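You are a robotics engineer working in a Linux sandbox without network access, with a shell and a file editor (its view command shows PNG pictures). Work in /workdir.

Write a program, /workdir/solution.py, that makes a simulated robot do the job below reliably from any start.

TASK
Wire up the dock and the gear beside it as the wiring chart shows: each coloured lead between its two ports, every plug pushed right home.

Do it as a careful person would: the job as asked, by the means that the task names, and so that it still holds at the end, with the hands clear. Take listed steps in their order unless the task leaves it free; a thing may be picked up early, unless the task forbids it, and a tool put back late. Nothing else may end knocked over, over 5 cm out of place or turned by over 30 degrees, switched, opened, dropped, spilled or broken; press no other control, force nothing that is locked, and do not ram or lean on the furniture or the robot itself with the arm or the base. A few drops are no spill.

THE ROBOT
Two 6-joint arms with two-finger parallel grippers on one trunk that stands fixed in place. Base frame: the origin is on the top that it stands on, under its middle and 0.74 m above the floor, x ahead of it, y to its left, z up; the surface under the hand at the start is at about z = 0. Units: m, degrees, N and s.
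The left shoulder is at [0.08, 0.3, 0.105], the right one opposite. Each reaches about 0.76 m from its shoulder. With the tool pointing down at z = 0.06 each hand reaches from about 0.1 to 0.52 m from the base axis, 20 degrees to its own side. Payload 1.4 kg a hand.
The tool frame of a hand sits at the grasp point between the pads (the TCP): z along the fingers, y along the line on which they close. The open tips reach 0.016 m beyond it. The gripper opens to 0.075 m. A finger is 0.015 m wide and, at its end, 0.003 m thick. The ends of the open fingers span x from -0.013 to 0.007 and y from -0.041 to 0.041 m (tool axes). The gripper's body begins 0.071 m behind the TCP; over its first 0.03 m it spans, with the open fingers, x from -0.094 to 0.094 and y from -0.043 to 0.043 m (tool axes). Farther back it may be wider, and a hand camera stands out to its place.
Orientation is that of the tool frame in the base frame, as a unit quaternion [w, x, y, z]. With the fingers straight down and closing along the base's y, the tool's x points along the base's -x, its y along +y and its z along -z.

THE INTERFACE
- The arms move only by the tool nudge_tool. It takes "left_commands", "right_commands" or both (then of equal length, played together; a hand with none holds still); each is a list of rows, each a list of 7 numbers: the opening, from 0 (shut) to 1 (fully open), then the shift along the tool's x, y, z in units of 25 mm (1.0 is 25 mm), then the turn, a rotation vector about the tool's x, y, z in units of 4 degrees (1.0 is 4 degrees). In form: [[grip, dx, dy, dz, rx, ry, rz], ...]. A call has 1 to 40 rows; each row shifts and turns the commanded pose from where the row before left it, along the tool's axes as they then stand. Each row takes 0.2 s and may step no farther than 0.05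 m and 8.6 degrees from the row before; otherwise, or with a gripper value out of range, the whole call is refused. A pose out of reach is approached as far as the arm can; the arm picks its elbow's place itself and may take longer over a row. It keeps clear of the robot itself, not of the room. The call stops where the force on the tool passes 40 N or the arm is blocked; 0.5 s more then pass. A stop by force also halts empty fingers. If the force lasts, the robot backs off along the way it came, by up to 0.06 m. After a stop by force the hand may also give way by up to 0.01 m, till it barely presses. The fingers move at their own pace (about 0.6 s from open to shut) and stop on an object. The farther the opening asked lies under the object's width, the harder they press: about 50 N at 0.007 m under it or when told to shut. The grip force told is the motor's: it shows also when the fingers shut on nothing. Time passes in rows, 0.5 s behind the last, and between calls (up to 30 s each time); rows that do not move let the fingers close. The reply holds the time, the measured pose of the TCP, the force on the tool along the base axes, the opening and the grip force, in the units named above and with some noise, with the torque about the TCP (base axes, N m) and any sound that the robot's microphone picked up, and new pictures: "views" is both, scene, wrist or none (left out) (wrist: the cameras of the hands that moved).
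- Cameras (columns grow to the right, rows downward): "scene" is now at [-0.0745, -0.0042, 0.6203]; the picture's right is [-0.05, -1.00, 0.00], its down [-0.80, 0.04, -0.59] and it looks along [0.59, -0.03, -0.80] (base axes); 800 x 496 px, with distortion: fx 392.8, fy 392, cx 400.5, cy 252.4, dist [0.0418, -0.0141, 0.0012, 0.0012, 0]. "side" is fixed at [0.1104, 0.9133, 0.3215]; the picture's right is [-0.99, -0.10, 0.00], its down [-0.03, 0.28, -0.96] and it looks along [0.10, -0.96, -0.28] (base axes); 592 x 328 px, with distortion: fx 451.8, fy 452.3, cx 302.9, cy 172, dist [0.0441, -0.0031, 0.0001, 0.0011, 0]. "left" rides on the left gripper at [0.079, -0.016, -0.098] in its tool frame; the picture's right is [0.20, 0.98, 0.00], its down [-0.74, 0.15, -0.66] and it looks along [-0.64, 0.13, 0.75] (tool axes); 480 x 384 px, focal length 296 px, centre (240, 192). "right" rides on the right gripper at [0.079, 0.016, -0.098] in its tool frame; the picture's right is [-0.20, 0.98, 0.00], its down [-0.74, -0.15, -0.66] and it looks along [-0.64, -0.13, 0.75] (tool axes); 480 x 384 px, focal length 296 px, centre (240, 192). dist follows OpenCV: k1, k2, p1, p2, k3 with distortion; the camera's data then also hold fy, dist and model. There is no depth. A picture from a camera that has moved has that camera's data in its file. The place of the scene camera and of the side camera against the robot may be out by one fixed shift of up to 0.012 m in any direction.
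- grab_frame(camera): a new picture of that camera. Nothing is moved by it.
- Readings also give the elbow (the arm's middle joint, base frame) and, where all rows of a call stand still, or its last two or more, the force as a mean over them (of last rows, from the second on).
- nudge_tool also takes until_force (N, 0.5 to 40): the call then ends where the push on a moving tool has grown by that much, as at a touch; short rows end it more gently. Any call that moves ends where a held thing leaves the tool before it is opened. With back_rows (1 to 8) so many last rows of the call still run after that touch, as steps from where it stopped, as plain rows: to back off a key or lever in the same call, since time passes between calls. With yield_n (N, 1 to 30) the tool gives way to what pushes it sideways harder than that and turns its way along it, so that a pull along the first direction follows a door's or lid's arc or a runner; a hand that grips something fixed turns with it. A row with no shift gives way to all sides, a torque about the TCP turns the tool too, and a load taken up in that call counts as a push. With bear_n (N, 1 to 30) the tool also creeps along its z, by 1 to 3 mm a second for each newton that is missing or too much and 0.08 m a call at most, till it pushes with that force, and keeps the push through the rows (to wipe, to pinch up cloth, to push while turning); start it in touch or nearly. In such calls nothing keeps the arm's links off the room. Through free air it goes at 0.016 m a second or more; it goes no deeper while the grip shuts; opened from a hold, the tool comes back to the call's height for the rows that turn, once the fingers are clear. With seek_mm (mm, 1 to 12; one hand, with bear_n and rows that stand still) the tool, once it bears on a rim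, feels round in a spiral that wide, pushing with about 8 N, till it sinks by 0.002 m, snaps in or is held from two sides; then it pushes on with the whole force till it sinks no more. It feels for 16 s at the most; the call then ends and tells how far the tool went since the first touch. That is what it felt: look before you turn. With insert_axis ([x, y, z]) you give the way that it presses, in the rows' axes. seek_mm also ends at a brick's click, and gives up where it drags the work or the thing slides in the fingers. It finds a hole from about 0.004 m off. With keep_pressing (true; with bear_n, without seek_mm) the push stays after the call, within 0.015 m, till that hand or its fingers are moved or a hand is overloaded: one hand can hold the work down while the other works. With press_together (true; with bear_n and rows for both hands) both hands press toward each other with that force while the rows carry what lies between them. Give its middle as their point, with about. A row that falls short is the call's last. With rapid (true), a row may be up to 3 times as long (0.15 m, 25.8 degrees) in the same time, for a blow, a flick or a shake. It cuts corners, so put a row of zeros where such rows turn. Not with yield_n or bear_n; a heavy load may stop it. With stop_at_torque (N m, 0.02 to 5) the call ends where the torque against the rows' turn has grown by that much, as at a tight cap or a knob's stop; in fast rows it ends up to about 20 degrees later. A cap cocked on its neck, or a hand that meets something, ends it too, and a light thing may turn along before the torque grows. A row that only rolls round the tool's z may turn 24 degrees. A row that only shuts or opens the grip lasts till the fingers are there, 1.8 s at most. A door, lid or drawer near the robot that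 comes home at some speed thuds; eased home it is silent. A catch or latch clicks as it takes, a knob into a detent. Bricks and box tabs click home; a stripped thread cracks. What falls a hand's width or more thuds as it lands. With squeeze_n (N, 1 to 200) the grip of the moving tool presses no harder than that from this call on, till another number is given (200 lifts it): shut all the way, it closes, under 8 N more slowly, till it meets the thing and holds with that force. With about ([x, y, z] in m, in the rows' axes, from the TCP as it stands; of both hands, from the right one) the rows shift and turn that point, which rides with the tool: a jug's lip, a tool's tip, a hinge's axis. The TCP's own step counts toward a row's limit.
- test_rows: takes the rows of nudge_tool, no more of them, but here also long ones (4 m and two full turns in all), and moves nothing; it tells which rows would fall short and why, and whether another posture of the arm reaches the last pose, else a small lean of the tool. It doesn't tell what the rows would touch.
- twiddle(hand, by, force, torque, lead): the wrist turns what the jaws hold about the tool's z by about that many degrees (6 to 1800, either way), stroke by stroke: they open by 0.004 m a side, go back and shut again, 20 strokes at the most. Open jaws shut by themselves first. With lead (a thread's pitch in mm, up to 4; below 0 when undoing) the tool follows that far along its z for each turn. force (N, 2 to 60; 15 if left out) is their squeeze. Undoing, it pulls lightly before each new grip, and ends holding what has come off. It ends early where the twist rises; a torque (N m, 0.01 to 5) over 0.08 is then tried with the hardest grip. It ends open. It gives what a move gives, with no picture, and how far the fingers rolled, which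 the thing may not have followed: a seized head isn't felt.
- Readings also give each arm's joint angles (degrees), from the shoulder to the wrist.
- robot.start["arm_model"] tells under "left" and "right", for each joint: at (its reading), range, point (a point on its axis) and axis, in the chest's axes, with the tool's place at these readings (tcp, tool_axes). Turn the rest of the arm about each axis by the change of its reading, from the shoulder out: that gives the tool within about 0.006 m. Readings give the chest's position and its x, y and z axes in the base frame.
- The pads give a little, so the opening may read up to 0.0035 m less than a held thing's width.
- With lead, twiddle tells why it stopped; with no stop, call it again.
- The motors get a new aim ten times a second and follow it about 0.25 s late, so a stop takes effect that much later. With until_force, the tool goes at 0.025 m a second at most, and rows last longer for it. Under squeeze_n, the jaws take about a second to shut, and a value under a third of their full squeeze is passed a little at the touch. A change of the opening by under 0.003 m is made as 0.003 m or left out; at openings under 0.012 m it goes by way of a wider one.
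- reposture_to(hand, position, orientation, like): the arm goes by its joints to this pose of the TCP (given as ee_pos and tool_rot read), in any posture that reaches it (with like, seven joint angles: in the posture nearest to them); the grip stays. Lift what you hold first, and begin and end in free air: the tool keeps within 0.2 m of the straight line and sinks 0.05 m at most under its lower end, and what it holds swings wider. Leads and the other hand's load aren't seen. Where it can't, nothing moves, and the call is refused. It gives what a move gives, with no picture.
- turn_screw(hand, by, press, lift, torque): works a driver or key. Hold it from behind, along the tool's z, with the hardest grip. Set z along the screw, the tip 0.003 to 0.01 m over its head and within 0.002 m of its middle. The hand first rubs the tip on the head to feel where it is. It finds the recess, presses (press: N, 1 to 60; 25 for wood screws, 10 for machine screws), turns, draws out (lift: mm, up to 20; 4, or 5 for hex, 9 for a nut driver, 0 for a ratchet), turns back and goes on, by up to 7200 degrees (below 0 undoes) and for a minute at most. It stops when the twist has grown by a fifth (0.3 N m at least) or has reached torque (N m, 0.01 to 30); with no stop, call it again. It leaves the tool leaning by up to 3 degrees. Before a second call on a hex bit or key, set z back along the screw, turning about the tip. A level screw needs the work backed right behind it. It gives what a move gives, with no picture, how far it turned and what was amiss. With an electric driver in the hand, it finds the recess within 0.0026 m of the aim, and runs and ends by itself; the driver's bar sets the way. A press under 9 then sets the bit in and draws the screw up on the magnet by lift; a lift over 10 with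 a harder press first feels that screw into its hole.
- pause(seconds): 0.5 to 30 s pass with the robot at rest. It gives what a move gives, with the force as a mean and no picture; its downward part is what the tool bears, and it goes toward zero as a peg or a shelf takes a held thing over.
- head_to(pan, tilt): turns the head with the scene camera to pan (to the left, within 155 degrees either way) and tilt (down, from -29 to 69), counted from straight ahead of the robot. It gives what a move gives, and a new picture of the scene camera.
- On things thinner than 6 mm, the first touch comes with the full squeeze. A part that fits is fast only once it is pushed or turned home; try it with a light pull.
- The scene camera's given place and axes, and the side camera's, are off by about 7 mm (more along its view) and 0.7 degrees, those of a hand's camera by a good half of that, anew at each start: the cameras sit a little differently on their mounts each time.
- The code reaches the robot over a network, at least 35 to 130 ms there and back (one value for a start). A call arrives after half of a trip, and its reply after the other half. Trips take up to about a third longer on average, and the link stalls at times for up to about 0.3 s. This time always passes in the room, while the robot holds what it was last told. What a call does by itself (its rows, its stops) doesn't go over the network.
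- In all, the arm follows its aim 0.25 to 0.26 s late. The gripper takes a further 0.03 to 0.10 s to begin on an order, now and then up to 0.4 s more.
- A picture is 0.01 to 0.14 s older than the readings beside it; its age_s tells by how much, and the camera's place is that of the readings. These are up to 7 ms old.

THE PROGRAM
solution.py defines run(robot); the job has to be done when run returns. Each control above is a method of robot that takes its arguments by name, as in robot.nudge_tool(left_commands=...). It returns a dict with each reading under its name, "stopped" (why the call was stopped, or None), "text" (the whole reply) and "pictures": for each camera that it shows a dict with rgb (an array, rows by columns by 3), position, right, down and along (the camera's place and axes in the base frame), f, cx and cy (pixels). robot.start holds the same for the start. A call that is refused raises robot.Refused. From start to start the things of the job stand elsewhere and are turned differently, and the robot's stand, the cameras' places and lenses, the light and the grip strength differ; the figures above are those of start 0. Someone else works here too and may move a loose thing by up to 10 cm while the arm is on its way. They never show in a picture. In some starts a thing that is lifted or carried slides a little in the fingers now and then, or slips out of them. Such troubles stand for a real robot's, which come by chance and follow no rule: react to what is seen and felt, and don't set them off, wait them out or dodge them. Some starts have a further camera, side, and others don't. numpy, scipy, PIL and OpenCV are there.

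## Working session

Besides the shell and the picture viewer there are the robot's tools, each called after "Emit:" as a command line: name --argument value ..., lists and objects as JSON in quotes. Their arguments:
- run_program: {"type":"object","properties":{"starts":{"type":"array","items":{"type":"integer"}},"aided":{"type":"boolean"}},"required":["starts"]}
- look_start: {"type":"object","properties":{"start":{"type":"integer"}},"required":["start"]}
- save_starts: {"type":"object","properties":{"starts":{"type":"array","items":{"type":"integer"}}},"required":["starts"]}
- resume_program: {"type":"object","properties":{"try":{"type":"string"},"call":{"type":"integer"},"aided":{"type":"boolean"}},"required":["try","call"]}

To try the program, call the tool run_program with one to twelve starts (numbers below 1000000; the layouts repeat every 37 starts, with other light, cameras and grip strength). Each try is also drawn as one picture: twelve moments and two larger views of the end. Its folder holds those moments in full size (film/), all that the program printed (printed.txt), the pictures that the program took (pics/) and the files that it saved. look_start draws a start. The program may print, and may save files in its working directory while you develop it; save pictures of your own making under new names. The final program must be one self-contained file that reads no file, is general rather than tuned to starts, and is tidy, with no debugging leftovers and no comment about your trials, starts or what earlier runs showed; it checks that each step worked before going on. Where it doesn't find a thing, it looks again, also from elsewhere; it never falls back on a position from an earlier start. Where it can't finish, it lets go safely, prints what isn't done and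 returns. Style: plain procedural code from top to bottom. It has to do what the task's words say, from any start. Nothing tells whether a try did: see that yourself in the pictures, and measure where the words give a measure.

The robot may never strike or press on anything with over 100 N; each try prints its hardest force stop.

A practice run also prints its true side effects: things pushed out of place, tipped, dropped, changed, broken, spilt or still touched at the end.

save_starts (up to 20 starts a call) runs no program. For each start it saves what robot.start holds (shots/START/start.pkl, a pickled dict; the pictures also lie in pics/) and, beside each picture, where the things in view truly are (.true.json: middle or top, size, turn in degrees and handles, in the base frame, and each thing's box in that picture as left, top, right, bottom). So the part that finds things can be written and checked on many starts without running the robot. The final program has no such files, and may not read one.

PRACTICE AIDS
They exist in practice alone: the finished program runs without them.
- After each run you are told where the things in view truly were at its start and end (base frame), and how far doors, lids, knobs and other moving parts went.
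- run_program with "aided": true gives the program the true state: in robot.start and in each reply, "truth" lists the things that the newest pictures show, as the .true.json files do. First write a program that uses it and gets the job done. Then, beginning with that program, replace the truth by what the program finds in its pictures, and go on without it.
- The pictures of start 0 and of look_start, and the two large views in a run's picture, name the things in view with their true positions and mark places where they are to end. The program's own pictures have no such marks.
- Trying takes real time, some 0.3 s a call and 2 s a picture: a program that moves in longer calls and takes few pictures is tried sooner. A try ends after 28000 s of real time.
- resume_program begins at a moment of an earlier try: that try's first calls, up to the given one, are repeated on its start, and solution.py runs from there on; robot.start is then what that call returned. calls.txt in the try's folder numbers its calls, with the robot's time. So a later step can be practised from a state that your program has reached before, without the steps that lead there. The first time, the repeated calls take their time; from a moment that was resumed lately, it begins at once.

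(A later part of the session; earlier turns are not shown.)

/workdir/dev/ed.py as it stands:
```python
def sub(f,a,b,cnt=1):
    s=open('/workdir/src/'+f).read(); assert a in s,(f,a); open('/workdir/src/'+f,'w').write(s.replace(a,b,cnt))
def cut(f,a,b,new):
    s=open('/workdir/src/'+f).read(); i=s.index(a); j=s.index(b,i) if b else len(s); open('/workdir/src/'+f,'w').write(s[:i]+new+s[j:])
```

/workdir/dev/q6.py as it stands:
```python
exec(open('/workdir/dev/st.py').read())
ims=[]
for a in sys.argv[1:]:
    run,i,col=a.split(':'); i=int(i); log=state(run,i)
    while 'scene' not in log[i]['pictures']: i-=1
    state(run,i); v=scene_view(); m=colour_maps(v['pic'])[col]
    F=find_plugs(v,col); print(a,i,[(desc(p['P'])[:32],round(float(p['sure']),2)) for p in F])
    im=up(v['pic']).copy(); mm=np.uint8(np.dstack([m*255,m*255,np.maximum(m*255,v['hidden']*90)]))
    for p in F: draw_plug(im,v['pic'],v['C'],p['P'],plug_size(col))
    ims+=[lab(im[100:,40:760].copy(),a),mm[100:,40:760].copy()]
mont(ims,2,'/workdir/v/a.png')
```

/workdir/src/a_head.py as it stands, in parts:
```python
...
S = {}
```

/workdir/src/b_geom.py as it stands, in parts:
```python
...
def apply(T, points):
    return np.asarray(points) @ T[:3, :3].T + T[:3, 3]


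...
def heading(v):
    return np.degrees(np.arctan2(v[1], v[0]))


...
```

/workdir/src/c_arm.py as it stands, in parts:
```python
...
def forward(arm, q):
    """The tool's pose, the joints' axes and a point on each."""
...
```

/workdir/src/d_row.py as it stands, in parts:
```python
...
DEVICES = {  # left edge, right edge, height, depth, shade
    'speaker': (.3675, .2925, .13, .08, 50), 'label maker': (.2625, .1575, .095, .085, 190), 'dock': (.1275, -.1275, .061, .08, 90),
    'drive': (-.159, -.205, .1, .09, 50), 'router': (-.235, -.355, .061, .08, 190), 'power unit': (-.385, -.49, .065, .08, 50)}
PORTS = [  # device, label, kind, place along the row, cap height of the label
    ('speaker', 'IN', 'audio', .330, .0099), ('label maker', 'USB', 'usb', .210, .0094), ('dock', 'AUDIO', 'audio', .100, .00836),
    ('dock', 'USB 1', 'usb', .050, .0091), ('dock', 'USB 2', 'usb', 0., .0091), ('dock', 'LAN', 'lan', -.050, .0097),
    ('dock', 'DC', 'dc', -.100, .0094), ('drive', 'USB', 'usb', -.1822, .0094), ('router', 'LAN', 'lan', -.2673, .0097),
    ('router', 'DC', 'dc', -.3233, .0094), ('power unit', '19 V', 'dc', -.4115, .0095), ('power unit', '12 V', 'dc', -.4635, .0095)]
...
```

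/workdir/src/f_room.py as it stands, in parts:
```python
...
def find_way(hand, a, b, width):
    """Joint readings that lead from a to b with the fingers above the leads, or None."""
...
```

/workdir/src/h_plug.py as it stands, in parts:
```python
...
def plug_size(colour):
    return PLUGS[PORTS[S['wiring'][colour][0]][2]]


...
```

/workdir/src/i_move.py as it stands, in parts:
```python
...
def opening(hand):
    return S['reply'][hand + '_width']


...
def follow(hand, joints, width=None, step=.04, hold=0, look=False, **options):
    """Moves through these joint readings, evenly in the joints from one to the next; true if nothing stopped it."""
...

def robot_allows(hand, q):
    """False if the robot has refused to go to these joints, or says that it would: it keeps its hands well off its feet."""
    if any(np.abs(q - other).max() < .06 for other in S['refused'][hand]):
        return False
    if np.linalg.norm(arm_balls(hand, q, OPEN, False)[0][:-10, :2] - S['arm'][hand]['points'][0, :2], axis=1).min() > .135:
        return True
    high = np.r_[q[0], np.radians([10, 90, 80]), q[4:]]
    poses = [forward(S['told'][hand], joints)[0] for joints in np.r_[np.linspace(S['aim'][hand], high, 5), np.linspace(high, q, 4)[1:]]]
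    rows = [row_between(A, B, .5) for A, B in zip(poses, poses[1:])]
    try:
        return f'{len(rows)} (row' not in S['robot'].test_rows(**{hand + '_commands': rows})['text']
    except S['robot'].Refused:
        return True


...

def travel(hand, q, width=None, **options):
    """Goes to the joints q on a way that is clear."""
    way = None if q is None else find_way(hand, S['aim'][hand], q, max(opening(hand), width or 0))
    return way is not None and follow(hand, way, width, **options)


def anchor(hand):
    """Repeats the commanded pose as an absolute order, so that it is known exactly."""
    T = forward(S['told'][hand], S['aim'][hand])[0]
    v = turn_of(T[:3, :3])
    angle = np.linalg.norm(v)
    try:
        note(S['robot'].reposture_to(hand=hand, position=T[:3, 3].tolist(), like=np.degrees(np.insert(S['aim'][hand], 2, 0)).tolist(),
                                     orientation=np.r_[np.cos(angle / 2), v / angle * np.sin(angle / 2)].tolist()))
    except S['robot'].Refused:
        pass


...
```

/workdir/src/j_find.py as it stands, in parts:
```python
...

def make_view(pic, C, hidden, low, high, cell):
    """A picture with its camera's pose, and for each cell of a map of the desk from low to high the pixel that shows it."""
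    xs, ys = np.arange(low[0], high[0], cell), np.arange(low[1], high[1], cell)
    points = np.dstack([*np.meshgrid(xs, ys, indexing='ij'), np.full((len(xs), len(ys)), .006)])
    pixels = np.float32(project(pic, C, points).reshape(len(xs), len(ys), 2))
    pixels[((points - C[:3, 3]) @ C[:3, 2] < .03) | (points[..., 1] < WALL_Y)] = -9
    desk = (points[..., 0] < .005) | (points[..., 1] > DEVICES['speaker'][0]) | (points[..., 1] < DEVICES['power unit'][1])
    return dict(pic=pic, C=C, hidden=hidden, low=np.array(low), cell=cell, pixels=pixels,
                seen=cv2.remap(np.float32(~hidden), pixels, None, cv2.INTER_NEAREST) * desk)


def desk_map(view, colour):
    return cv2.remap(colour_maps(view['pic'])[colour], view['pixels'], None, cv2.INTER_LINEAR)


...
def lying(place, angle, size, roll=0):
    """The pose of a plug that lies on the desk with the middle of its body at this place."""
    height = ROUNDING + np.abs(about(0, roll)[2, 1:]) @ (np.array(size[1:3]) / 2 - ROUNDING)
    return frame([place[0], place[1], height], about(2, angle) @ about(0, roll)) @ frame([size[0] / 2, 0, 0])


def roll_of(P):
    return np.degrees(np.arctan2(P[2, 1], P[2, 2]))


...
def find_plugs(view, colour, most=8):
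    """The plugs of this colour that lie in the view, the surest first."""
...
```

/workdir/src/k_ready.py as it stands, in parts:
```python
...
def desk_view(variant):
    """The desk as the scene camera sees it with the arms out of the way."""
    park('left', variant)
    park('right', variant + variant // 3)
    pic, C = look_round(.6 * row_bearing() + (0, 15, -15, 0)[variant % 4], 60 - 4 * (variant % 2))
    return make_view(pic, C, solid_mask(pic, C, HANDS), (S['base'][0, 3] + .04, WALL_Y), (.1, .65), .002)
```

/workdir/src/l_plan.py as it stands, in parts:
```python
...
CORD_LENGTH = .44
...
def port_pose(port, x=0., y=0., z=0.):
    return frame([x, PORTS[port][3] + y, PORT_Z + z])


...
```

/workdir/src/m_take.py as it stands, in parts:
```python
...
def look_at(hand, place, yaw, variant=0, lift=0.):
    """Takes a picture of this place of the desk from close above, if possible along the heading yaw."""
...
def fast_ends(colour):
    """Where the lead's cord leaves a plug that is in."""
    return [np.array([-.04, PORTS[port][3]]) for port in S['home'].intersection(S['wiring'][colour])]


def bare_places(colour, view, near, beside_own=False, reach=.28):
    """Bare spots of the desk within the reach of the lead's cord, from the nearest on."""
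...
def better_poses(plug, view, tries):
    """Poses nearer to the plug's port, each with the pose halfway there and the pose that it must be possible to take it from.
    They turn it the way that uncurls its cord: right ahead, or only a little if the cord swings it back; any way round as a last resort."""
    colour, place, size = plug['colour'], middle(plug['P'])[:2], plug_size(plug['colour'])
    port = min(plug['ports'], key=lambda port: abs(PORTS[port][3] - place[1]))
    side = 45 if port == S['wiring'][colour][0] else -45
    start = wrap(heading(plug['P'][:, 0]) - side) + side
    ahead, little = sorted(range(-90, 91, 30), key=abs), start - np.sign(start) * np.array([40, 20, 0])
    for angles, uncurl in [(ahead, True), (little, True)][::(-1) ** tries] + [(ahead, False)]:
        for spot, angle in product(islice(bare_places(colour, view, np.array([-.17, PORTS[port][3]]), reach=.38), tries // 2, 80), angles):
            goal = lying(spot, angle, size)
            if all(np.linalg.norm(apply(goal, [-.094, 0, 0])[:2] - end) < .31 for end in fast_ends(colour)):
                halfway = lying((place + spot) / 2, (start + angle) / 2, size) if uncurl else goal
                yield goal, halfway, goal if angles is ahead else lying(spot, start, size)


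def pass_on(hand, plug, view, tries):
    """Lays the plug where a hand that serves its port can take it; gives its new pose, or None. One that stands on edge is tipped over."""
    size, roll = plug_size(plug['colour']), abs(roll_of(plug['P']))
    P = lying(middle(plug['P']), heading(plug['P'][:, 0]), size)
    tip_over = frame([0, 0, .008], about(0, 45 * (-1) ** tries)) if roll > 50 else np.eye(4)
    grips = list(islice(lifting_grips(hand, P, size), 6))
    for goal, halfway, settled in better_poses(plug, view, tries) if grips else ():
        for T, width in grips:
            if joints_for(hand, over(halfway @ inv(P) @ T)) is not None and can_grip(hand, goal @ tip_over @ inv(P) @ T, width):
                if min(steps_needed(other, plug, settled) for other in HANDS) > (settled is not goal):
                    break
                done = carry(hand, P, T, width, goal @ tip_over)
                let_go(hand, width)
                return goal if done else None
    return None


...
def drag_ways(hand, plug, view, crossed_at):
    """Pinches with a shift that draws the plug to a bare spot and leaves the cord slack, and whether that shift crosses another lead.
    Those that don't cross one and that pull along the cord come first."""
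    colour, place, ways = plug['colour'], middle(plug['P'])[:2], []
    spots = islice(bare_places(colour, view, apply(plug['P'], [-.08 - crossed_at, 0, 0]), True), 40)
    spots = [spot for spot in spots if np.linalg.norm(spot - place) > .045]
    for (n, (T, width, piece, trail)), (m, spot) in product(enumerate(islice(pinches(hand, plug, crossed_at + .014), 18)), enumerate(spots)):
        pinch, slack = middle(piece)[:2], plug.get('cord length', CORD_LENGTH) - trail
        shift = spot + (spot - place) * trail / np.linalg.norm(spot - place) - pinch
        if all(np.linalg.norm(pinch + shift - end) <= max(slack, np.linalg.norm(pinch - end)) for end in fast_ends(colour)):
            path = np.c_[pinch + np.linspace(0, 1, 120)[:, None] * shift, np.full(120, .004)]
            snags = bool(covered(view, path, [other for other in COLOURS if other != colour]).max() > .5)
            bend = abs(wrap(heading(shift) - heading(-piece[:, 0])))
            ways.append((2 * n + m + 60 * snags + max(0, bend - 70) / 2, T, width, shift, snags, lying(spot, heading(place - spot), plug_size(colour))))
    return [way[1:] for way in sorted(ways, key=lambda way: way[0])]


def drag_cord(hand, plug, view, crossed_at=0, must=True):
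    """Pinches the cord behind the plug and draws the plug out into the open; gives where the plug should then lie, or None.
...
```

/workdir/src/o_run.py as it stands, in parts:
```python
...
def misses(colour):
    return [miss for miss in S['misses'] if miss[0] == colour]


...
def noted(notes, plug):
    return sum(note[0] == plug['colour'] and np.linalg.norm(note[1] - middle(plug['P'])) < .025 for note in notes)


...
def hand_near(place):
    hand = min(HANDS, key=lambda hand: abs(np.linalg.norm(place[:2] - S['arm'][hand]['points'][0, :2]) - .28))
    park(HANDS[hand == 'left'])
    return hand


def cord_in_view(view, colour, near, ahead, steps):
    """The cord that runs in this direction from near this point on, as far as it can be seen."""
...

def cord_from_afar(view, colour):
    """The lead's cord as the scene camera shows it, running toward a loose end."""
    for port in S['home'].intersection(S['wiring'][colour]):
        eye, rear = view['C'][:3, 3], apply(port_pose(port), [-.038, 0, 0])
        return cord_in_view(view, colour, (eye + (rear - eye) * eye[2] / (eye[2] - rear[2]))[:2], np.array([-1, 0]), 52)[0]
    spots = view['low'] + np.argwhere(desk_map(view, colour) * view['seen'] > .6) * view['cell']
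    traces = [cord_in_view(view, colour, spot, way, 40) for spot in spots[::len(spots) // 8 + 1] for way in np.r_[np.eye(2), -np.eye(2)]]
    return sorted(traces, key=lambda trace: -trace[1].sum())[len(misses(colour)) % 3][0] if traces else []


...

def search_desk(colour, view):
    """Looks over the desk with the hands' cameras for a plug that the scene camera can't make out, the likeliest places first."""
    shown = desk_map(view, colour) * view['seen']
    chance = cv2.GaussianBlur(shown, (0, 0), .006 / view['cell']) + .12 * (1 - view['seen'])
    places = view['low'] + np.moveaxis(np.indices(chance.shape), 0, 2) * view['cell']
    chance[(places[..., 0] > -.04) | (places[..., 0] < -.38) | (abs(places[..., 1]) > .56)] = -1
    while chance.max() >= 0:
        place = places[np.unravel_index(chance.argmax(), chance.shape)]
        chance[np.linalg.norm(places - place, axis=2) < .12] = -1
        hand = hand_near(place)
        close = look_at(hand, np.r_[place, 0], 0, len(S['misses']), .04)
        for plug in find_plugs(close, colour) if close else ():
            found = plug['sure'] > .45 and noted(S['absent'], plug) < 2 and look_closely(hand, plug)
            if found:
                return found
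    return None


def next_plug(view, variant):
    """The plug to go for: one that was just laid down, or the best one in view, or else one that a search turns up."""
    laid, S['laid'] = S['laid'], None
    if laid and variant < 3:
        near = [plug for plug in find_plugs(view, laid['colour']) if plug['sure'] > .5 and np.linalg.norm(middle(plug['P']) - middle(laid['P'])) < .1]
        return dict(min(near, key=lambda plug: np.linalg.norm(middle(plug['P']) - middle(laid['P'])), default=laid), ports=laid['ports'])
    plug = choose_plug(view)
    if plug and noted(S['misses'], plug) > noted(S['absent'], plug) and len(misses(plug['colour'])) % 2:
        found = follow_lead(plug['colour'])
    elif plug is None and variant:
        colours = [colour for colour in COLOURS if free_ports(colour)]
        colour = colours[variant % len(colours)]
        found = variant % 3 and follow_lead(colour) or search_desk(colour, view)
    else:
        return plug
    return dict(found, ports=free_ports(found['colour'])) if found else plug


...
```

View /workdir/v/a.png

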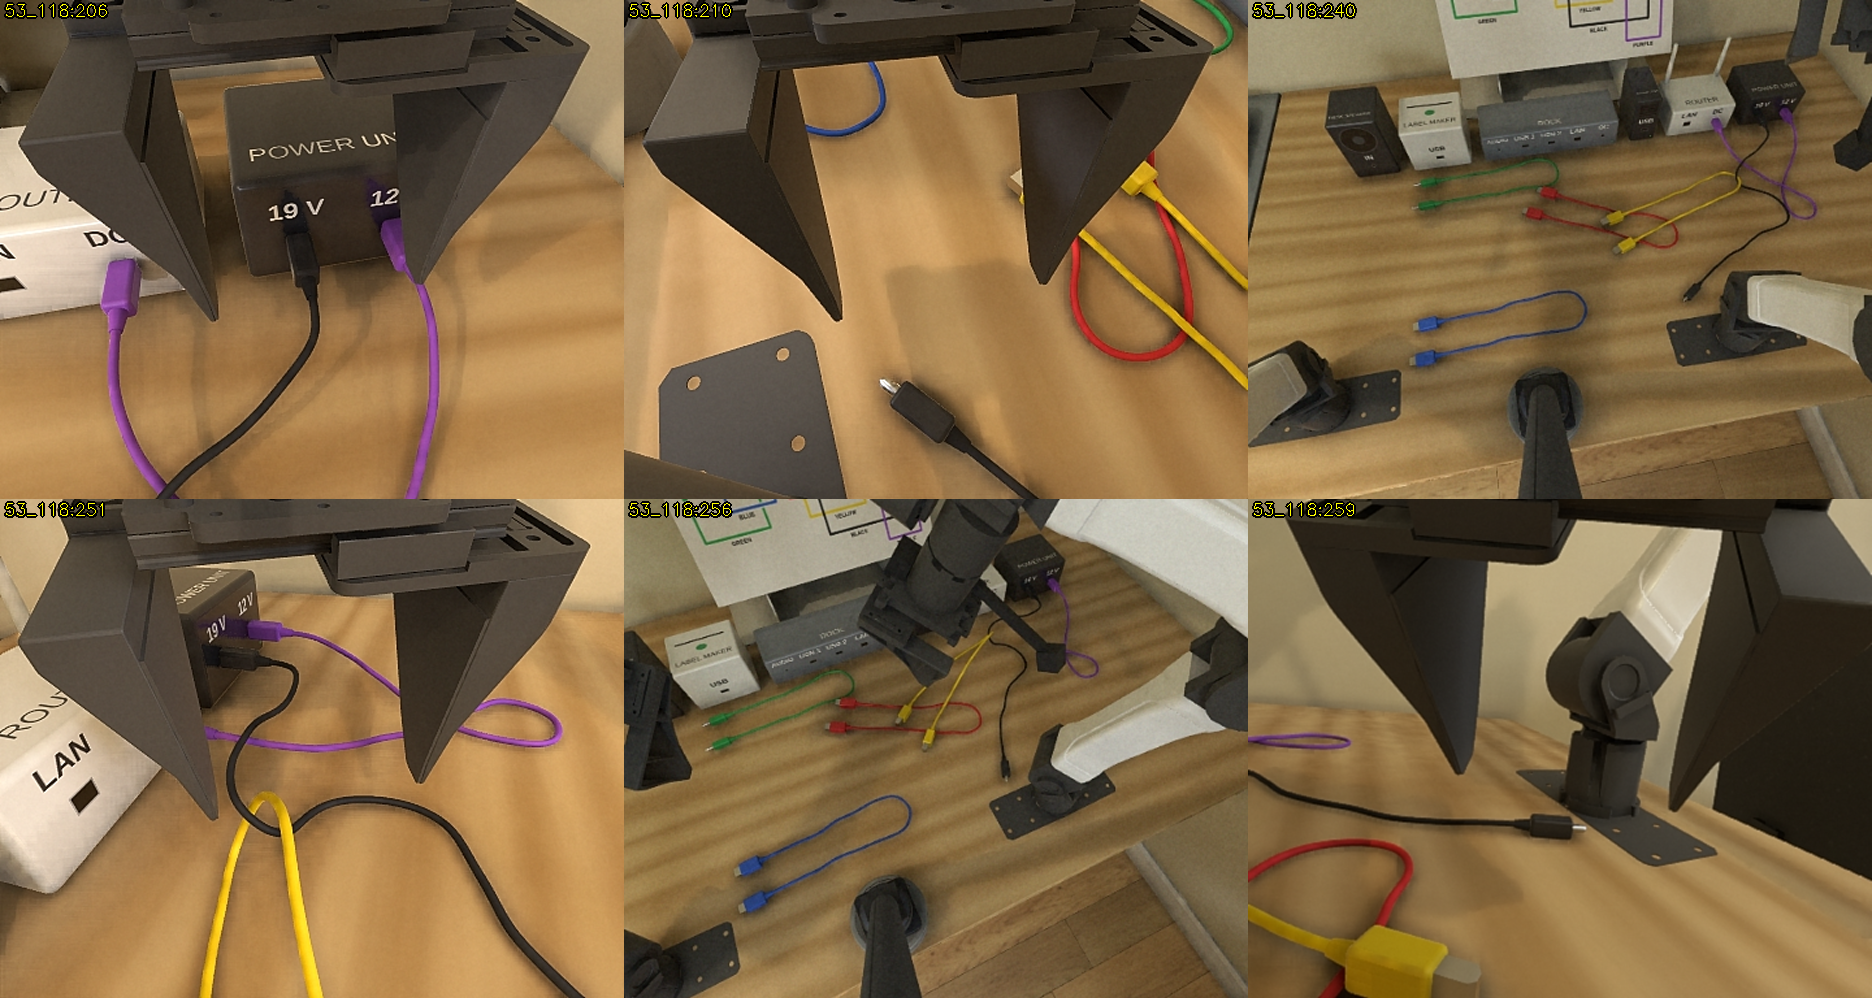

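```bash
cd /workdir; for r in 44 45 46 47 48 49 50 51 52; do ./an $r 2>/dev/null | grep -oE "^==.*|[a-z]+\([^)]*\) .{0,60}t1[0-3][0-9] .{0,40}ROLL(-?60|90).0 .{0,110}" | grep -B1 ROLL | cut -c1-260; done | head -40; grep -c "robot's body" runs/05[23]_*/dbg.txt | grep -v ":0"
```

```text
== 048_start32 plain 8
red(-98,29,87) Ll505c0x92x96 t109 R109 Ll519 ROLL90.0 t109 PASS(-135,-179,-30) Ll529(-134,-143,-1)c7 t112 Ll536(-134,-138,6)c1x95 ROLL90.0 t112 PASS(-239,-136,-90) 
red(-194,-185,13) Lr584c77 t109 R109 Lr598c13 ROLL60.0 t112 PASS(-133,-209,30) Lr608(-168,-198,59)c56 t196 F40619 R118 Lr622(-163,-220,57)c9x82x86 ROLL90.0 t112 PASS
red(-169,-216,91) Lr662c4 t115 Lr669c0x-7 ROLL-60.0 t017 DRAG(-123,-261,144) Lr678(-109,-242,122)c17x87x91x96 t118 R112 Lr692(-107,-244,106)c9x86 ROLL90.0 t045 PA
red(-136,-201,60) Ll742c37 t109 R109 Ll756c3 ROLL-30.0 t109 Ll763(-116,-209,42) ROLL90.0 t118 PASS(-247,-176,-90) Ll775(-175,-136,-48)c6 t017 Ll782(-196,-143,-63) t174 inl7T@810p1 ?8=2.6 ?8=2.6 anewF
== 049_start64 plain 4
red(-121,-97,73) Lr533c0x78 t111 Lr540c0x93x97 ROLL90.0 t112 PASS(-155,0,0) Lr550(-164,13,63) t201 Lr557(-159,18,63) ROLL-30.0 t169 inr4T@583p1
== 052_start74 plain 8
blue(-126,66,14) Ll720 t112 Ll727 ROLL90.0 t112 PASS(-210,52,-90) Ll737(-175,33,-52)c0x57 t014 DRAG(-188,158,-87) Ll747(-182,129,-38)c0x97 t112 R112 Ll76
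blue(-89,26,28) Lr792c0x65 DRAG- t112 R112 Lr806(-70,54,15) ROLL90.0 t112 PASS(-186,48,0) Lr816(-176,44,-16)c0x56 DRAG- t112 R112 Lr830(-79,63,26) ROLL90.0 t112 PASS(-193,60,60) L
blue(-86,66,17) Ll890 t112 Ll897 ROLL90.0 t112 PASS(-220,10,-90) Ll907(-200,11,-67)c0x-8 t018 DRAG(-227,73,-66) Ll916(-231,67,-77)c0x76 t112 Ll923(-226,
blue(-187,56,-30) Lr955c12 t112 R112 Lr969c16 ROLL90.0 t112 PASS(-194,26,0) Lr980(-179,52,-35)c17x44x48 t021 DRAG(-252,48,10) Lr990(-217,51,-62)c13x61 t021 DRAG(-253
blue(-247,36,-162) Ll1037(-248,35,-162) t112 R112 Ll1052(-238,35,-132) ROLL90.0 t112 PASS(-198,52,90) Ll1062(-205,59,153)c35x31x47 t014 DRAG(-131,-19,130) Ll1071(-137,-30,-159)c96x58 t021 DR
runs/052_start81/dbg.txt:1
runs/053_start118/dbg.txt:6
runs/053_start122/dbg.txt:3
runs/053_start132/dbg.txt:1
```

```bash
cd /workdir; python3 - <<'E'
exec(open('/workdir/dev/ed.py').read())
sub('m_take.py','''any way round as a last resort."""''','''any way round as a last resort.
    A plug that its twisted cord holds on edge goes to either side of its mate in turn, where the cord takes another shape."""''')
sub('m_take.py','''    for angles, uncurl in [(ahead, True)''','''    near = np.array([-.17, PORTS[port][3]])
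    for end in fast_ends(colour) if abs(roll_of(plug['P'])) > 50 else ():
        near = end + [-.08, (.06, -.06, .16, -.16)[tries % 4]]
    for angles, uncurl in [(ahead, True)''')
sub('m_take.py','''bare_places(colour, view, np.array([-.17, PORTS[port][3]]), reach=.38)''','''bare_places(colour, view, near, reach=.38)''')
sub('m_take.py','''45 * (-1) ** tries)''','''45 * (-1) ** (tries + tries // 4))''')
sub('i_move.py','''def robot_allows(hand, q):''','''def high_above(q):
    """Joint readings with the hand high over its place at q, and turned the same way."""
    return np.r_[q[0], np.radians([10, 90, 80]), q[4:]]


def robot_allows(hand, q):''')
sub('i_move.py','''    high = np.r_[q[0], np.radians([10, 90, 80]), q[4:]]
    poses = [forward(S['told'][hand], joints)[0] for joints in np.r_[np.linspace(S['aim'][hand], high, 5), np.linspace(high, q, 4)[1:]]]
''','''    way = np.r_[np.linspace(S['aim'][hand], high_above(q), 5), np.linspace(high_above(q), q, 4)[1:]]
    poses = [forward(S['told'][hand], joints)[0] for joints in way]
''')
cut('i_move.py','def travel(','def anchor(','''def go(hand, q, width, **options):
    """Goes to the joints q on a way that is clear."""
    way = None if q is None else find_way(hand, S['aim'][hand], q, max(opening(hand), width or 0))
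    return way is not None and follow(hand, way, width, **options)


def travel(hand, q, width=None, **options):
    """Goes to the joints q; if the robot refuses the way there, an empty hand tries again from high above."""
    refusals = len(S['refused'][hand])
    arrived = go(hand, q, width, **options)
    if len(S['refused'][hand]) == refusals or hand in S['load']:
        return arrived
    return go(hand, high_above(q), width) and go(hand, S['refused'][hand].pop(), width, **options)


''')
cut('o_run.py','def cord_from_afar(','def search_desk(','''def cord_from_afar(view, colour, plug):
    """The lead's cord as the scene camera shows it, running toward this plug or else toward a loose end, and the length that lies before it."""
    if plug:
        cord = cord_in_view(plug['view'], colour, apply(plug['P'], [-.038, 0, 0])[:2], -plug['P'][:2, 0], 30)[0]
        if len(cord) > 13:
            return cord[::-1], CORD_LENGTH - .032 - .008 * len(cord)
    for port in S['home'].intersection(S['wiring'][colour]):
        eye, rear = view['C'][:3, 3], apply(port_pose(port), [-.038, 0, 0])
        return cord_in_view(view, colour, (eye + (rear - eye) * eye[2] / (eye[2] - rear[2]))[:2], np.array([-1, 0]), 52)[0], 0
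    spots = view['low'] + np.argwhere(desk_map(view, colour) * view['seen'] > .6) * view['cell']
    traces = [cord_in_view(view, colour, spot, way, 40) for spot in spots[::len(spots) // 8 + 1] for way in np.r_[np.eye(2), -np.eye(2)]]
    return sorted(traces, key=lambda trace: -trace[1].sum())[len(misses(colour)) % 3][0] if traces else [], 0


def follow_lead(colour, stuck=None):
    """Follows the cord to a loose end. If no plug shows there, or one that is stuck, draws that end out. Gives the plug to go for, or None."""
    view = desk_view(0)
    far, before = cord_from_afar(view, colour, stuck)
    for n in range(len(far) - 8, 5, -6):
        hand = hand_near(far[n])
        close = look_at(hand, np.r_[far[n], 0], heading(far[n] - far[n - 2]), 0, .02)
        if close is None:
            continue
        for plug in find_plugs(close, colour):
            if plug['sure'] > .5 and not noted(S['absent'] + S['misses'], plug):
                return plug
        cord, marks = cord_in_view(close, colour, far[n - 4], far[n - 2] - far[n - 4], 18)
        if len(cord) > 5:
            end = dict(colour=colour, P=lying(2 * cord[-1] - cord[-4], heading(cord[-1] - cord[-4]), plug_size(colour)), view=close)
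            P = drag_cord(hand, dict(end, cord=cord[::-1], marks=marks[::-1], length=before + .008 * (n - 4 + len(cord))), view, .04)
            if P is not None:
                return dict(end, P=P)
    return None


''')
sub('m_take.py',"plug.get('cord length', CORD_LENGTH)","plug.get('length', CORD_LENGTH)")
sub('o_run.py',"found = follow_lead(plug['colour'])","found = follow_lead(plug['colour'], plug)")
E
grep -n "travel(" src/[a-w]_*.py | cut -c1-170; rm -f v/a.png; python3 dev/q6.py 53_111:417:yellow 53_111:696:yellow | cut -c1-300
```

```text
src/i_move.py:116:def travel(hand, q, width=None, **options):
src/k_ready.py:15:        if clearance(hand, q, OPEN) > .012 and travel(hand, q, OPEN):
src/k_ready.py:60:        if q is not None and clearance(hand, q, OPEN) > .025 and travel(hand, q, OPEN, look=True):
src/k_ready.py:84:        if q is not None and clearance(hand, q, .004) > .015 and travel(hand, q, .004):
src/m_take.py:30:            if shown and travel(hand, reachable(hand, T, OPEN, .008), OPEN, look=True):
src/m_take.py:70:    if not travel(hand, joints_for(hand, over(T)), width, hold=1):
src/m_take.py:105:            if can_grip(hand, T, .025) and travel(hand, joints_for(hand, over(T))):
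src/m_take.py:120:        if slide(hand, over(T, .025)) and travel(hand, joints_for(hand, over(there, .025))):
src/n_insert.py:169:    if not any(travel(hand, reachable(hand, T, size[1], .008), look=True) for T in views) or not fits(opening(hand), size[1]):
src/n_insert.py:256:        if travel(hand, reachable(hand, T, OPEN, .008), OPEN, look=True):
src/n_insert.py:272:        if can_insert(hand, port, load, width, .002) and travel(hand, joints_for(hand, T @ frame([0, 0, -.035])), width):
53_111:417:yellow 417 [('[ -92.9 -270.5    7. ] yaw -3.4 ', 0.55), ('[ 14.7 -53.    7. ] yaw 2.3 pitc', 0.49)]
53_111:696:yellow 696 [('[ -93.4 -274.5    7. ] yaw -10.1', 0.56), ('[ 11.1 -55.5   7. ] yaw 2.4 pitc', 0.47)]
```

View /workdir/v/a.png

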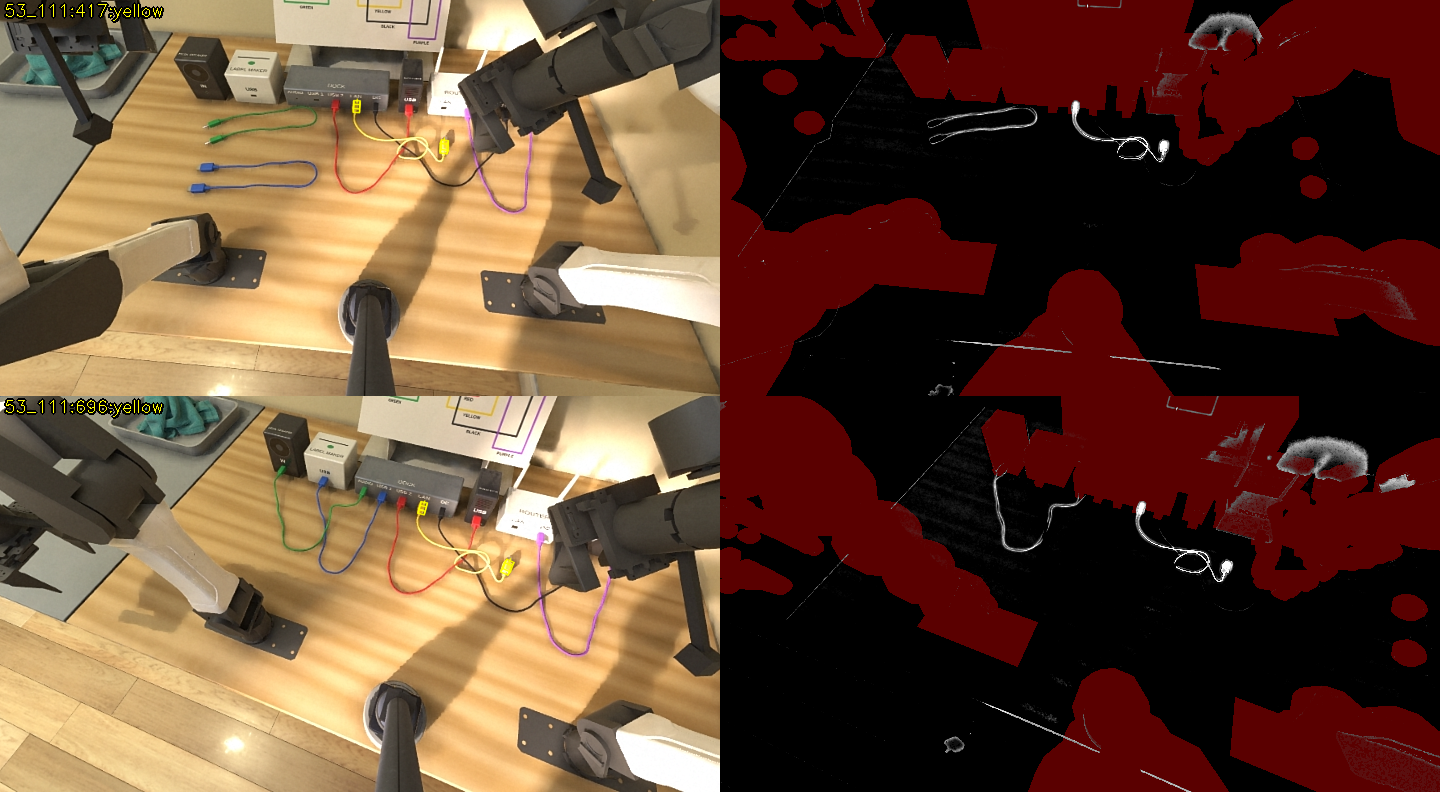

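```bash
cd /workdir; python3 - <<'E'
exec(open('/workdir/dev/ed.py').read())
sub('j_find.py','''def make_view(''','''def on_desk(points):
    return (points[..., 0] < .005) | (points[..., 1] > DEVICES['speaker'][0]) | (points[..., 1] < DEVICES['power unit'][1])


def make_view(''')
sub('j_find.py','''    desk = (points[..., 0] < .005) | (points[..., 1] > DEVICES['speaker'][0]) | (points[..., 1] < DEVICES['power unit'][1])
''','')
sub('j_find.py','cv2.INTER_NEAREST) * desk)','cv2.INTER_NEAREST) * on_desk(points))')
sub('j_find.py','''            if fit:
                cord, marks''','''            if fit and on_desk(fit['P'][:3, 3]):
                cord, marks''')
E
for s in 123 145 137 122; do ./an 53_$s | cut -c1-420 | head -14; done; grep -h ">>" runs/053_start123/dbg.txt | cut -c1-150 | head -20
```

```text
== 053_start123 plain 8
227 red(-81,-1,78) Lr228c0x52x56 t065 DRAG(-97,-122,80) Lr237(-94,-122,85) t168 inr7T@261p1
267 red(-130,-33,73) Lr268c0x57x61 t017 DRAG(-188,-159,62) Lr277(-192,-157,61) t168 inr4T@302p1
417 green(-27,384,85) Ll418 t109 R109 F40450 F40451 F40453 NOSNAP455[12,-1,1] F40463 F40465 F40467 NOSNAP470[12,-1,1] anewF F40478 F40479 F40481 F40483 NOSNAP485[12,-1,3] anewF inl0F@486p1 Ll498(-148,342,69) t109 R107 NOSNAP532[10,1,3] anewT inl0T@545p1
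551 None
556 black(-312,-150,91) Lr559 t128 R000 Lr574 t120 R120 BLOCK603 inr6T@605p1
== 053_start145 plain 6
63 black(-57,-359,94) Lr64c94x68x72x76 DRAG- t119 R119 inr10T@96p1
140 purple(-60,-214,104) Lr141 t119 R119 NOSNAP180[5,-0,-2] anewT inr11T@192p2
231 red(-54,74,131) Lr232 t173 R170 inr7F@246p0 Lr258(-132,-152,8) t111 Lr265(-132,-154,2) ROLL90.0 t111 PASS(-204,-146,8) Lr275(-201,-137,38) t111 R111 Lr289(-204,-130,66) ROLL90.0 t111 PASS(-160,-249,-30) Lr299(-163,-208,30)c25 t111 R111 Lr313(-167,-194,46)c101 ROLL90.0 t111 PASS(-158,-241,2) Lr323(-146,-230,19)c146 t027 DRAG(-212,-304,53)
466 red(-128,-33,92) Lr467c37x38 t019 DRAG(-139,-122,76) Lr476(-155,-119,97)c0x80 t167 inr7T@501p1
507 red(-288,-291,83) Lr508 t111 R111 Lr522 ROLL90.0 t111 PASS(-156,0,0) Lr532(-153,-1,13) t111 Lr539(-151,-5,10) ROLL-60.0 t111 PASS(-198,-77,12) Lr549(-200,-90,-20) t111 Lr556(-202,-93,-28) ROLL90.0 t111 PASS(-126,-2,0) Lr566(-128,-15,5) t111
577 red(-134,-18,1) Ll580 t111 Ll587 ROLL90.0 t111 PASS(-163,16,35) Ll598(-143,-43,-12) t111 Ll605(-141,-47,-10) ROLL90.0 t111 PASS(-132,7,-30) Ll615(-130,13,7) t111 Ll622(-127,8,7) ROLL90.0 t111 PASS(-133,23,40) Ll633(-122,-29,-14) t111
644 red(-129,-29,-12) Ll647 t111 Ll654 ROLL90.0 t111 PASS(-128,-3,-30) Ll664(-125,6,3) t111 Ll671(-124,4,4) ROLL90.0 t111 PASS(-129,12,37) Ll681(-119,-3,5) t111 Ll688(-117,-7,5) ROLL90.0 t111 PASS(-170,-49,-30) Ll698(-163,-44,-17) t111
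709 red(-172,-43,-15) Lr710 t111 Lr717 ROLL90.0 t111 PASS(-135,-27,19) Lr727(-134,-41,-11) t111 Lr734(-134,-46,-18) ROLL90.0 t111 PASS(-156,30,0) Lr744(-157,29,21) t111 Lr751(-152,22,14) ROLL-60.0 t111 PASS(-135,-27,18) Lr761(-127,-53,-17) t111
772 red(-136,-51,-19) Ll775 t111 Ll782 ROLL90.0 t111 PASS(-200,-12,-90) Ll792(-181,-11,-23) t111 Ll799(-175,-19,-21) ROLL90.0 t111 PASS(-156,32,11) Ll809(-148,10,-2) t111 Ll816(-146,8,-1) ROLL90.0 t111 PASS(-200,-12,-90) Ll826(-188,10,8) t057
835 red(-171,4,-10) Lr838 t111 Lr845 ROLL-60.0 t111 PASS(-180,-17,27) Lr855(-182,-47,-39) t111 Lr862(-180,-53,-45) ROLL-60.0 t111 PASS(-178,-24,0) Lr872(-174,-29,-14) t111 Lr879(-175,-35,-24) ROLL-60.0 t111 PASS(-161,-43,17) Lr889(-172,-69,-54) t111 R111
905 red(-175,-63,-44) Lr906 t111 Lr913 ROLL90.0 t111 PASS(-144,-28,0) Lr923(-139,-33,-15) t111 Lr930(-140,-41,-24) ROLL-60.0 t111 PASS(-193,-74,15) Lr940(-207,-95,-58) t111 R111 Lr954(-207,-88,-41) ROLL90.0 t111 PASS(-186,-2,0) Lr964(-181,-13,-2) t111
975 red(-188,-13,-3) Ll976 t111 Ll983 ROLL90.0 t111 PASS(-150,37,31) Ll994(-143,-57,-43) t111 Ll1001(-141,-57,-39) ROLL90.0 t111 PASS(-124,-9,-30) Ll1011(-123,-15,-15) t111 Ll1018(-123,-19,-14) ROLL90.0 t111 PASS(-123,2,19) Ll1028(-127,-34,-23) t111
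1039 red(-134,-33,-21) Ll1042 t111 Ll1049 ROLL90.0 t111 PASS(-176,-43,-30) Ll1059(-172,-39,-21) t111 Ll1066(-172,-40,-18) ROLL90.0 t111 PASS(-175,-32,15) Ll1076(-177,-54,-33) t111 Ll1083(-172,-57,-27) ROLL90.0 t111 PASS(-128,23,-30) Ll1093(-134,3,-12) t111
== 053_start137 plain 8
350 green(-174,142,-139) Ll351c51x4x8x12 t044 DRAG(-119,236,-106) POP360 Ll360(-106,258,60)c3x-4x85x89 t000 t023 DRAG(-216,186,29) Ll376(-91,200,37)c4x38x71x75 t110 R108 inl0T@421p3 ?1=inf ?1=inf
442 blue(-114,116,-109) Ll443c142 DRAG- t167 R169 inl1T@490p3 ?1=1.7
497 None
502 green(-67,116,-91) Ll505c157 t025 DRAG(-119,171,-35) Ll515(-192,177,-135)c69 t110 R046 Ll529(-188,155,-110)c47 t108 R108 inl2T@561p1
569 None
574 black(-295,-149,60) Lr577 t122 R120 inr10F@591p0 Lr603(-141,-408,-1) t118 inr10T@628p1
634 None
639 None t025 DRAG(-291,-316,98)
653 FOLLOW black(-291,-316,98) Lr655(-304,-248,101) t120 PASS(-162,-87,60) Lr665(-161,-87,63) t118 inr6T@691p1
== 053_start122 plain 10
155 black(-243,-211,92) Lr156c74 reach t- R- Lr160(-237,-218,95)c71 reach t- DRAG(-237,-218,95) Lr164(-237,-217,95)c64 reach t- R- Lr168(-238,-218,96)c71 t017 DRAG(-182,-275,141) Lr178(-139,-242,82) t116 inr6T@203p1
243 yellow(6,-270,1) Lr245-
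250 yellow(-280,-5,84) Lr253 F40256 t151 inr5T@278p1
450    >> stopped in row 1 (left hand): the force on the tool passed its limit at 45 N (the readings are from after the stop); the commanded pose is n
451    >> stopped in row 3 (left hand): the force on the tool passed its limit at 40 N (the readings are from after the stop); the commanded pose is n
453    >> stopped in row 1 (left hand): the force on the tool passed its limit at 40 N (the readings are from after the stop); the commanded pose is n
463    >> stopped in row 1 (left hand): the force on the tool passed its limit at 40 N (the readings are from after the stop); the commanded pose is n
465    >> stopped in row 1 (left hand): the force on the tool passed its limit at 45 N (the readings are from after the stop); the commanded pose is n
467    >> stopped in row 1 (left hand): the force on the tool passed its limit at 48 N (the readings are from after the stop); the commanded pose is n
478    >> stopped in row 1 (left hand): the force on the tool passed its limit at 41 N (the readings are from after the stop); the commanded pose is n
479    >> stopped in row 3 (left hand): the force on the tool passed its limit at 40 N (the readings are from after the stop); the commanded pose is n
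481    >> stopped in row 1 (left hand): the force on the tool passed its limit at 51 N (the readings are from after the stop); the commanded pose is n
483    >> stopped in row 1 (left hand): the force on the tool passed its limit at 49 N (the readings are from after the stop); the commanded pose is n
603    >> stopped in row 1 (right hand): the arm was blocked; the commanded pose is now the measured one
```

```bash
cd /workdir; ./an 53_145 | cut -c1-330 | sed -n '15,40p'; for r in 44 45 46 47 48 49 50 51 52 53; do ./an $r 2>/dev/null | tr '\n' ' ' | grep -oE "== [0-9]+_start[0-9]+|t[0-9]{3} (R[0-9]{3} )?([A-Z]+[0-9]+[^ ]* |anew. )*in[lr][0-9]+F@[0-9]+p[0-9]+ .{0,70}" | sed -E 's/(NOSNAP|F40)[^ ]* //g' | grep -B1 "F@" | grep -v "^--" | tr '\n' ' ' | sed 's/== /\n/g' | cut -c1-330; done
```

```text
1102 red(-141,1,-13) t019 DRAG(-195,-94,110)
1112 FOLLOW red(-195,-94,110) Lr1115(-105,-73,-10)c28x-8 t016 DRAG(-173,-54,-17) Lr1124(-169,-30,8) t111 Lr1131(-169,-35,1) ROLL90.0 t111 PASS(-126,-86,7) Lr1141(-125,-92,-11)c61 t111 R111 Lr1155(-128,-99,-25)c64 ROLL90.0 t111 PASS(-190,47,30) Lr1165(-187,26,25) t111 Lr1172(-184,20,17) ROLL90.0 t111 PASS(-108,-9,27)
1186 red(-110,-27,-11) Ll1189 t111 Ll1196 ROLL90.0 t111 PASS(-158,-49,-30) Ll1206(-153,-40,-16) t111 Ll1213(-153,-39,-9) ROLL90.0 t111 PASS(-157,-36,24) Ll1223(-158,-61,-28) t111 Ll1230(-153,-62,-23) ROLL90.0 t111 PASS(-112,27,-30) Ll1240(-122,21,5) t111
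1251 red(-127,18,2) Lr1254 t111 Lr1261 ROLL-60.0 t111 PASS(-112,-113,2) Lr1271(-120,-130,-44) t111 Lr1278(-119,-133,-50) ROLL90.0 t111 PASS(-96,-6,0) Lr1288(-106,-18,-4) t111 Lr1295(-105,-22,-8) ROLL90.0 t111 PASS(-99,2,35) Lr1305(-96,-41,-13) t111
1314 red(-105,-37,-12) Ll1317 t111 Ll1324 ROLL90.0 t111 PASS(-112,19,-30) Ll1334(-119,18,4) t111 Ll1341(-117,16,7) ROLL90.0 t111 PASS(-113,17,-39) Ll1351(-103,22,-1) t111 Ll1358(-101,22,1) ROLL90.0 t111 PASS(-220,-38,-90) Ll1368(-197,-43,-40) t111
1379 red(-202,-38,-34) t000 t024 DRAG(-192,-121,-149)
1400 FOLLOW red(-192,-121,-149) Lr1402(-187,-65,-74) t170 R167 NOSNAP1437[4,-2,-2] anewT inr4T@1452p1 ?4=1.0
1461 None
1466 None t016 DRAG(-88,142,90)
1480 FOLLOW green(-88,142,90) Ll1482(-69,212,87)c0x-3 t016 DRAG(-78,145,80) Ll1491(-78,151,85)c42 t108 R108 BLOCK1523 NOSNAP1525[10,1,4] BLOCK1534 anewT inl2T@1536p1
1542 green(-41,150,37) Ll1543c1 t108 R105 inl0T@1578p1 ?4=1.0 ?10=None ?10=None

046_start13 t169 R172 inl1F@530p13 
046_start14 plain 6 63 purple(-10,-319,101) Lr64 PASS- t011 DRAG(-1 t150 R145 inr8F@624p13 633 yellow(-33,-260,14) Lr636 t152 inr5F@718p13 761 yellow(-56,-50,73) 
046_start16 t111 R111 inl2F@282p13 291 black(-136,-405,78) Lr294c0x63x67 t021 DRAG(-170,-437,47) Lr304(-2 t149 R149 inl8F@462p1 LOST464 ?4=inf ?4=inf 521 yellow(-45,-267,-32) Lr522 t151 NOSNAP550[12 t170 R170 inl1F@817p13 
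046_start18 plain 7 127 black(-290,-188,81) Lr128c9 t121 R088 Lr142 
046_start24 t120 R120 inr6F@246p13 435 blue(-191,332,61) Ll436c0x92x96 t169 BLOCK458 inl3T@460p1 
046_s t170 R170 inl1F@443p13 
046_start28 plain 9 146 black(-55,-144,78) Lr147c78 t121 R121 NOFEE t170 R172 NOFEEL266 inl1F@267p0 374 red(-59,-5,92) Ll375 t177 R168 anewT inl7T@451p5  
046_start3 t150 R150 inr5F@458p13 502 green(-60,234,120) Ll503 t107 PASS(-157,107,30) Ll513(-160,109,54) 

048_start1 t147 anewF anewF inr8F@327p2 ?8=inf Lr338(-36,-230,2)c0x89 t150 inr8T@364p1 370 yellow(-196,-96,113 t168 R171 inl3F@538p13 Ll550(-120,44,-48)c1 t168 inl1T@580p2 617 None 622 green(-224,280,115) 
048_start72 t120 R108 inr10F@148p0 ?10=inf Lr161(-131,-415,-5) t118 inr10T@185p1 226 red(-31,21,80) Ll227 t178 R171 inl7F@317p13 Ll329(-138,-144,19)c24 t195 Ll336(-137,-144,17)c23 ROLL-30.0 t168 inl4 

049_start40 t148 R144 BLOCK325 inr8F@329p1 Lr341(-116,-286,-47) t152 anewF anewF inr8F@405p5 ?8 t152 anewF anewF inr8F@454p1 ?8=inf 460 green(-64,240,121) Ll463 t106 PASS(-157,107,30) Ll473(-164, t152 R148 inl5F@727p13 Ll739(-129,-69,-17)c0x67x71 DRAG- t152 R152 anewF an 
049_start44 t150 R150 inr5F@424p13 Lr436(-145,-45,38)c9 t150 inr5T@462p1 532 green(-44,246,92) Ll533 t110 
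049_start49 t109 R109 inl0F@476p5 Ll488(-152,363,41)c3 t106 inl0T@513p1 519 None 524 None 530 FOLLOW bla 
049_start55 t150 R150 inr5F@580p13 Lr592(-136,-46,12) t150 inr5T@618p1 707 blue(-315,343,96) Ll708 reach  
049_start56 t120 BLOCK120 BLOCK121 inr11F@126p2 Lr139(-152,-379,79) t120 inr11T@165p1 268 black(-267,-163,101) Lr269c5 t120 R108 inr10F@282p0 ?10=inf Lr295(-113,-406,6) t120 BLOCK318 inr10T@320p1 
049_start58 p 

051_start64 t150 inr5F@652p0 Lr664(-146,-31,70) t150 inr5T@688p1 ?4=2.1 ?4=2.0 POP708 anewF PRESS4  

052_start100 t109 anewF anewF inl2F@632p1 Lr647- 689 None 694 None 699 FOLLOW None Lr711- Lr713(-325,-127 t157 R124 NOFEEL985 inr2F@986p0 Ll999- 1004 None 1062 SEARCH None ?2=inf 1083 None t000 t000 DRAG(-228 t151 R109 NOFEEL1147 inl2F@1148p0 1157 green(-156,144,17) Lr1158c125x74 t111 R031 Lr1173c139 DRAG- t110  t111 R111 inl2F@
052_start108 t109 R112 NOFEEL489 inl0F@490p0 Ll502(-163,340,54) t109 anewT inl0T@540p1 5 
052_start109 t121 R116 inr10F@165p2 ?10=inf Lr178(-128,-412,-4) t118 inr10T@203p1 277 yellow(-275,3 
052_start74 t109 R109 inl2F@401p0 Ll413(-177,80,-42)c0x63x99 t024 POP420 DRAG(-216,155,-65) Ll423(-230,2 
052_start77 t173 R170 inr7F@294p13 Lr306(-107,-106,68)c45 t170 R173 inr7F@392p13 Lr404(-121,-225,-12) t17 t109 R112 inl2F@601p0 Lr613(-149,110,25) t112 anewT inr2T@656p1 ?2=1.0 698 
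052_start81 t149 R150 inr5F@250p0 Lr262(-219,-54,55) t149 R151 inr5T@293p1 363 black(-338,-153,121) t020 t110 R110 inl2F@496p0 Lr508(-152,201,78) t107 inr2T@533p1 
052_start82 plain 9 64 purple(- t118 R122 inr11F@174p0 Lr186(-203,-372,73) t122 R122 NOFEEL207 inr11F@208p0 Lr220(-171,-366,4 t122 inr11F@275p5 282 purple(3,-350,0) Lr285 t118 inr11T@327p2 397 yel 
052_start86 t109 R105 inl2F@370p1 Lr383(-94,92,-16) t105 inr2T@408p1 456 None 461 None t000 t000  
052_start95 t123 R120 inr11F@84p0 Lr96(-148,-398,76) t120 PASS(-127,-498,-120) Lr106(-151,-475,-172) t12 t120 R123 BLOCK730 BLOCK731 inr6F@736p7 Lr748(-140,-147,89)c15 t120 R120 anewT inr6T@818p5  

053_start111 t151 inr8F@321p0 Lr333(-142,-256,6)c2 t132 Lr340(-142,-244,-4)c6 ROLL30.0 t127 Lr348(-1 t110 R110 NOFEEL607 inl0F@608p0 Ll620(-132,392,54)c5 t108 anewT inl0T@683p5 689 yell 
053_start114 t148 R144 BLOCK370 inr8F@374p1 Lr386(-111,-289,-28) t152 inr8F@394p0 Lr406(-133,-312,-39) t152 inr8T@ 
053_start118 t120 R120 inr11F@79p0 Lr91(-109,-384,70) t120 R116 inr11T@123p1 129 purple(-139,-347,90) Lr1 t152 inr5F@389p0 Lr401(-157,-77,21)c5x86x90x94x98 t132 Lr409(-156,-78,20)c6x90x94x98 RO t108 R110 inl2F@1087p0 Lr1100(-164,240,79) t108 inr2T@1124p1 1238 yellow(-137,-18,20) Lr1239c 
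053_start123 t109 R109 anewF anewF inl0F@486p1 Ll498(-148,342,69) t109 R107 anewT inl0T@545p1 551 N 
053_start126 t150 inr8F@346p0 Lr359- 436 green(-56,291,90) Ll437c0x65 t016 DRAG(-104,162,64) Ll446(- t122 R122 inr6F@1131p13 1178 yellow(-163,-62,15) t023 DRAG(-152,-247,-166) 1188 FOLLOW yellow( t122 inr6F@1997p0 2004 black(-92,-98,87) Lr2005 t122 inr6F@2012p0 2070 yellow(-146,-83,1 
053_start129 t170 R168 inl3F@463p2 stopped in row 1 (left hand):465 Lr475(-140,58,-2) t168 inr3T@514p3 52 
053_start132 t120 R121 inr11F@243p13 Lr255(-145,-487,-32) t117 inr11T@279p1 433 yellow(-226,25,100) Lr434c1 t120 R120 BLOCK784 BLOCK785 inr6F@790p1 Lr802(-49,-127,20) t120 inr6F@886p13 
053_start137 plain 8 350 green t122 R120 inr10F@591p0 Lr603(-141,-408,-1) t118 inr10T@628p1 634 None 639 None t025 DRAG(-291 
053_start145 t173 R170 inr7F@246p0 Lr258(-132,-152,8) t111 Lr265(-132,-154,2) ROLL90.0 t111 PASS(-204,-14 
```

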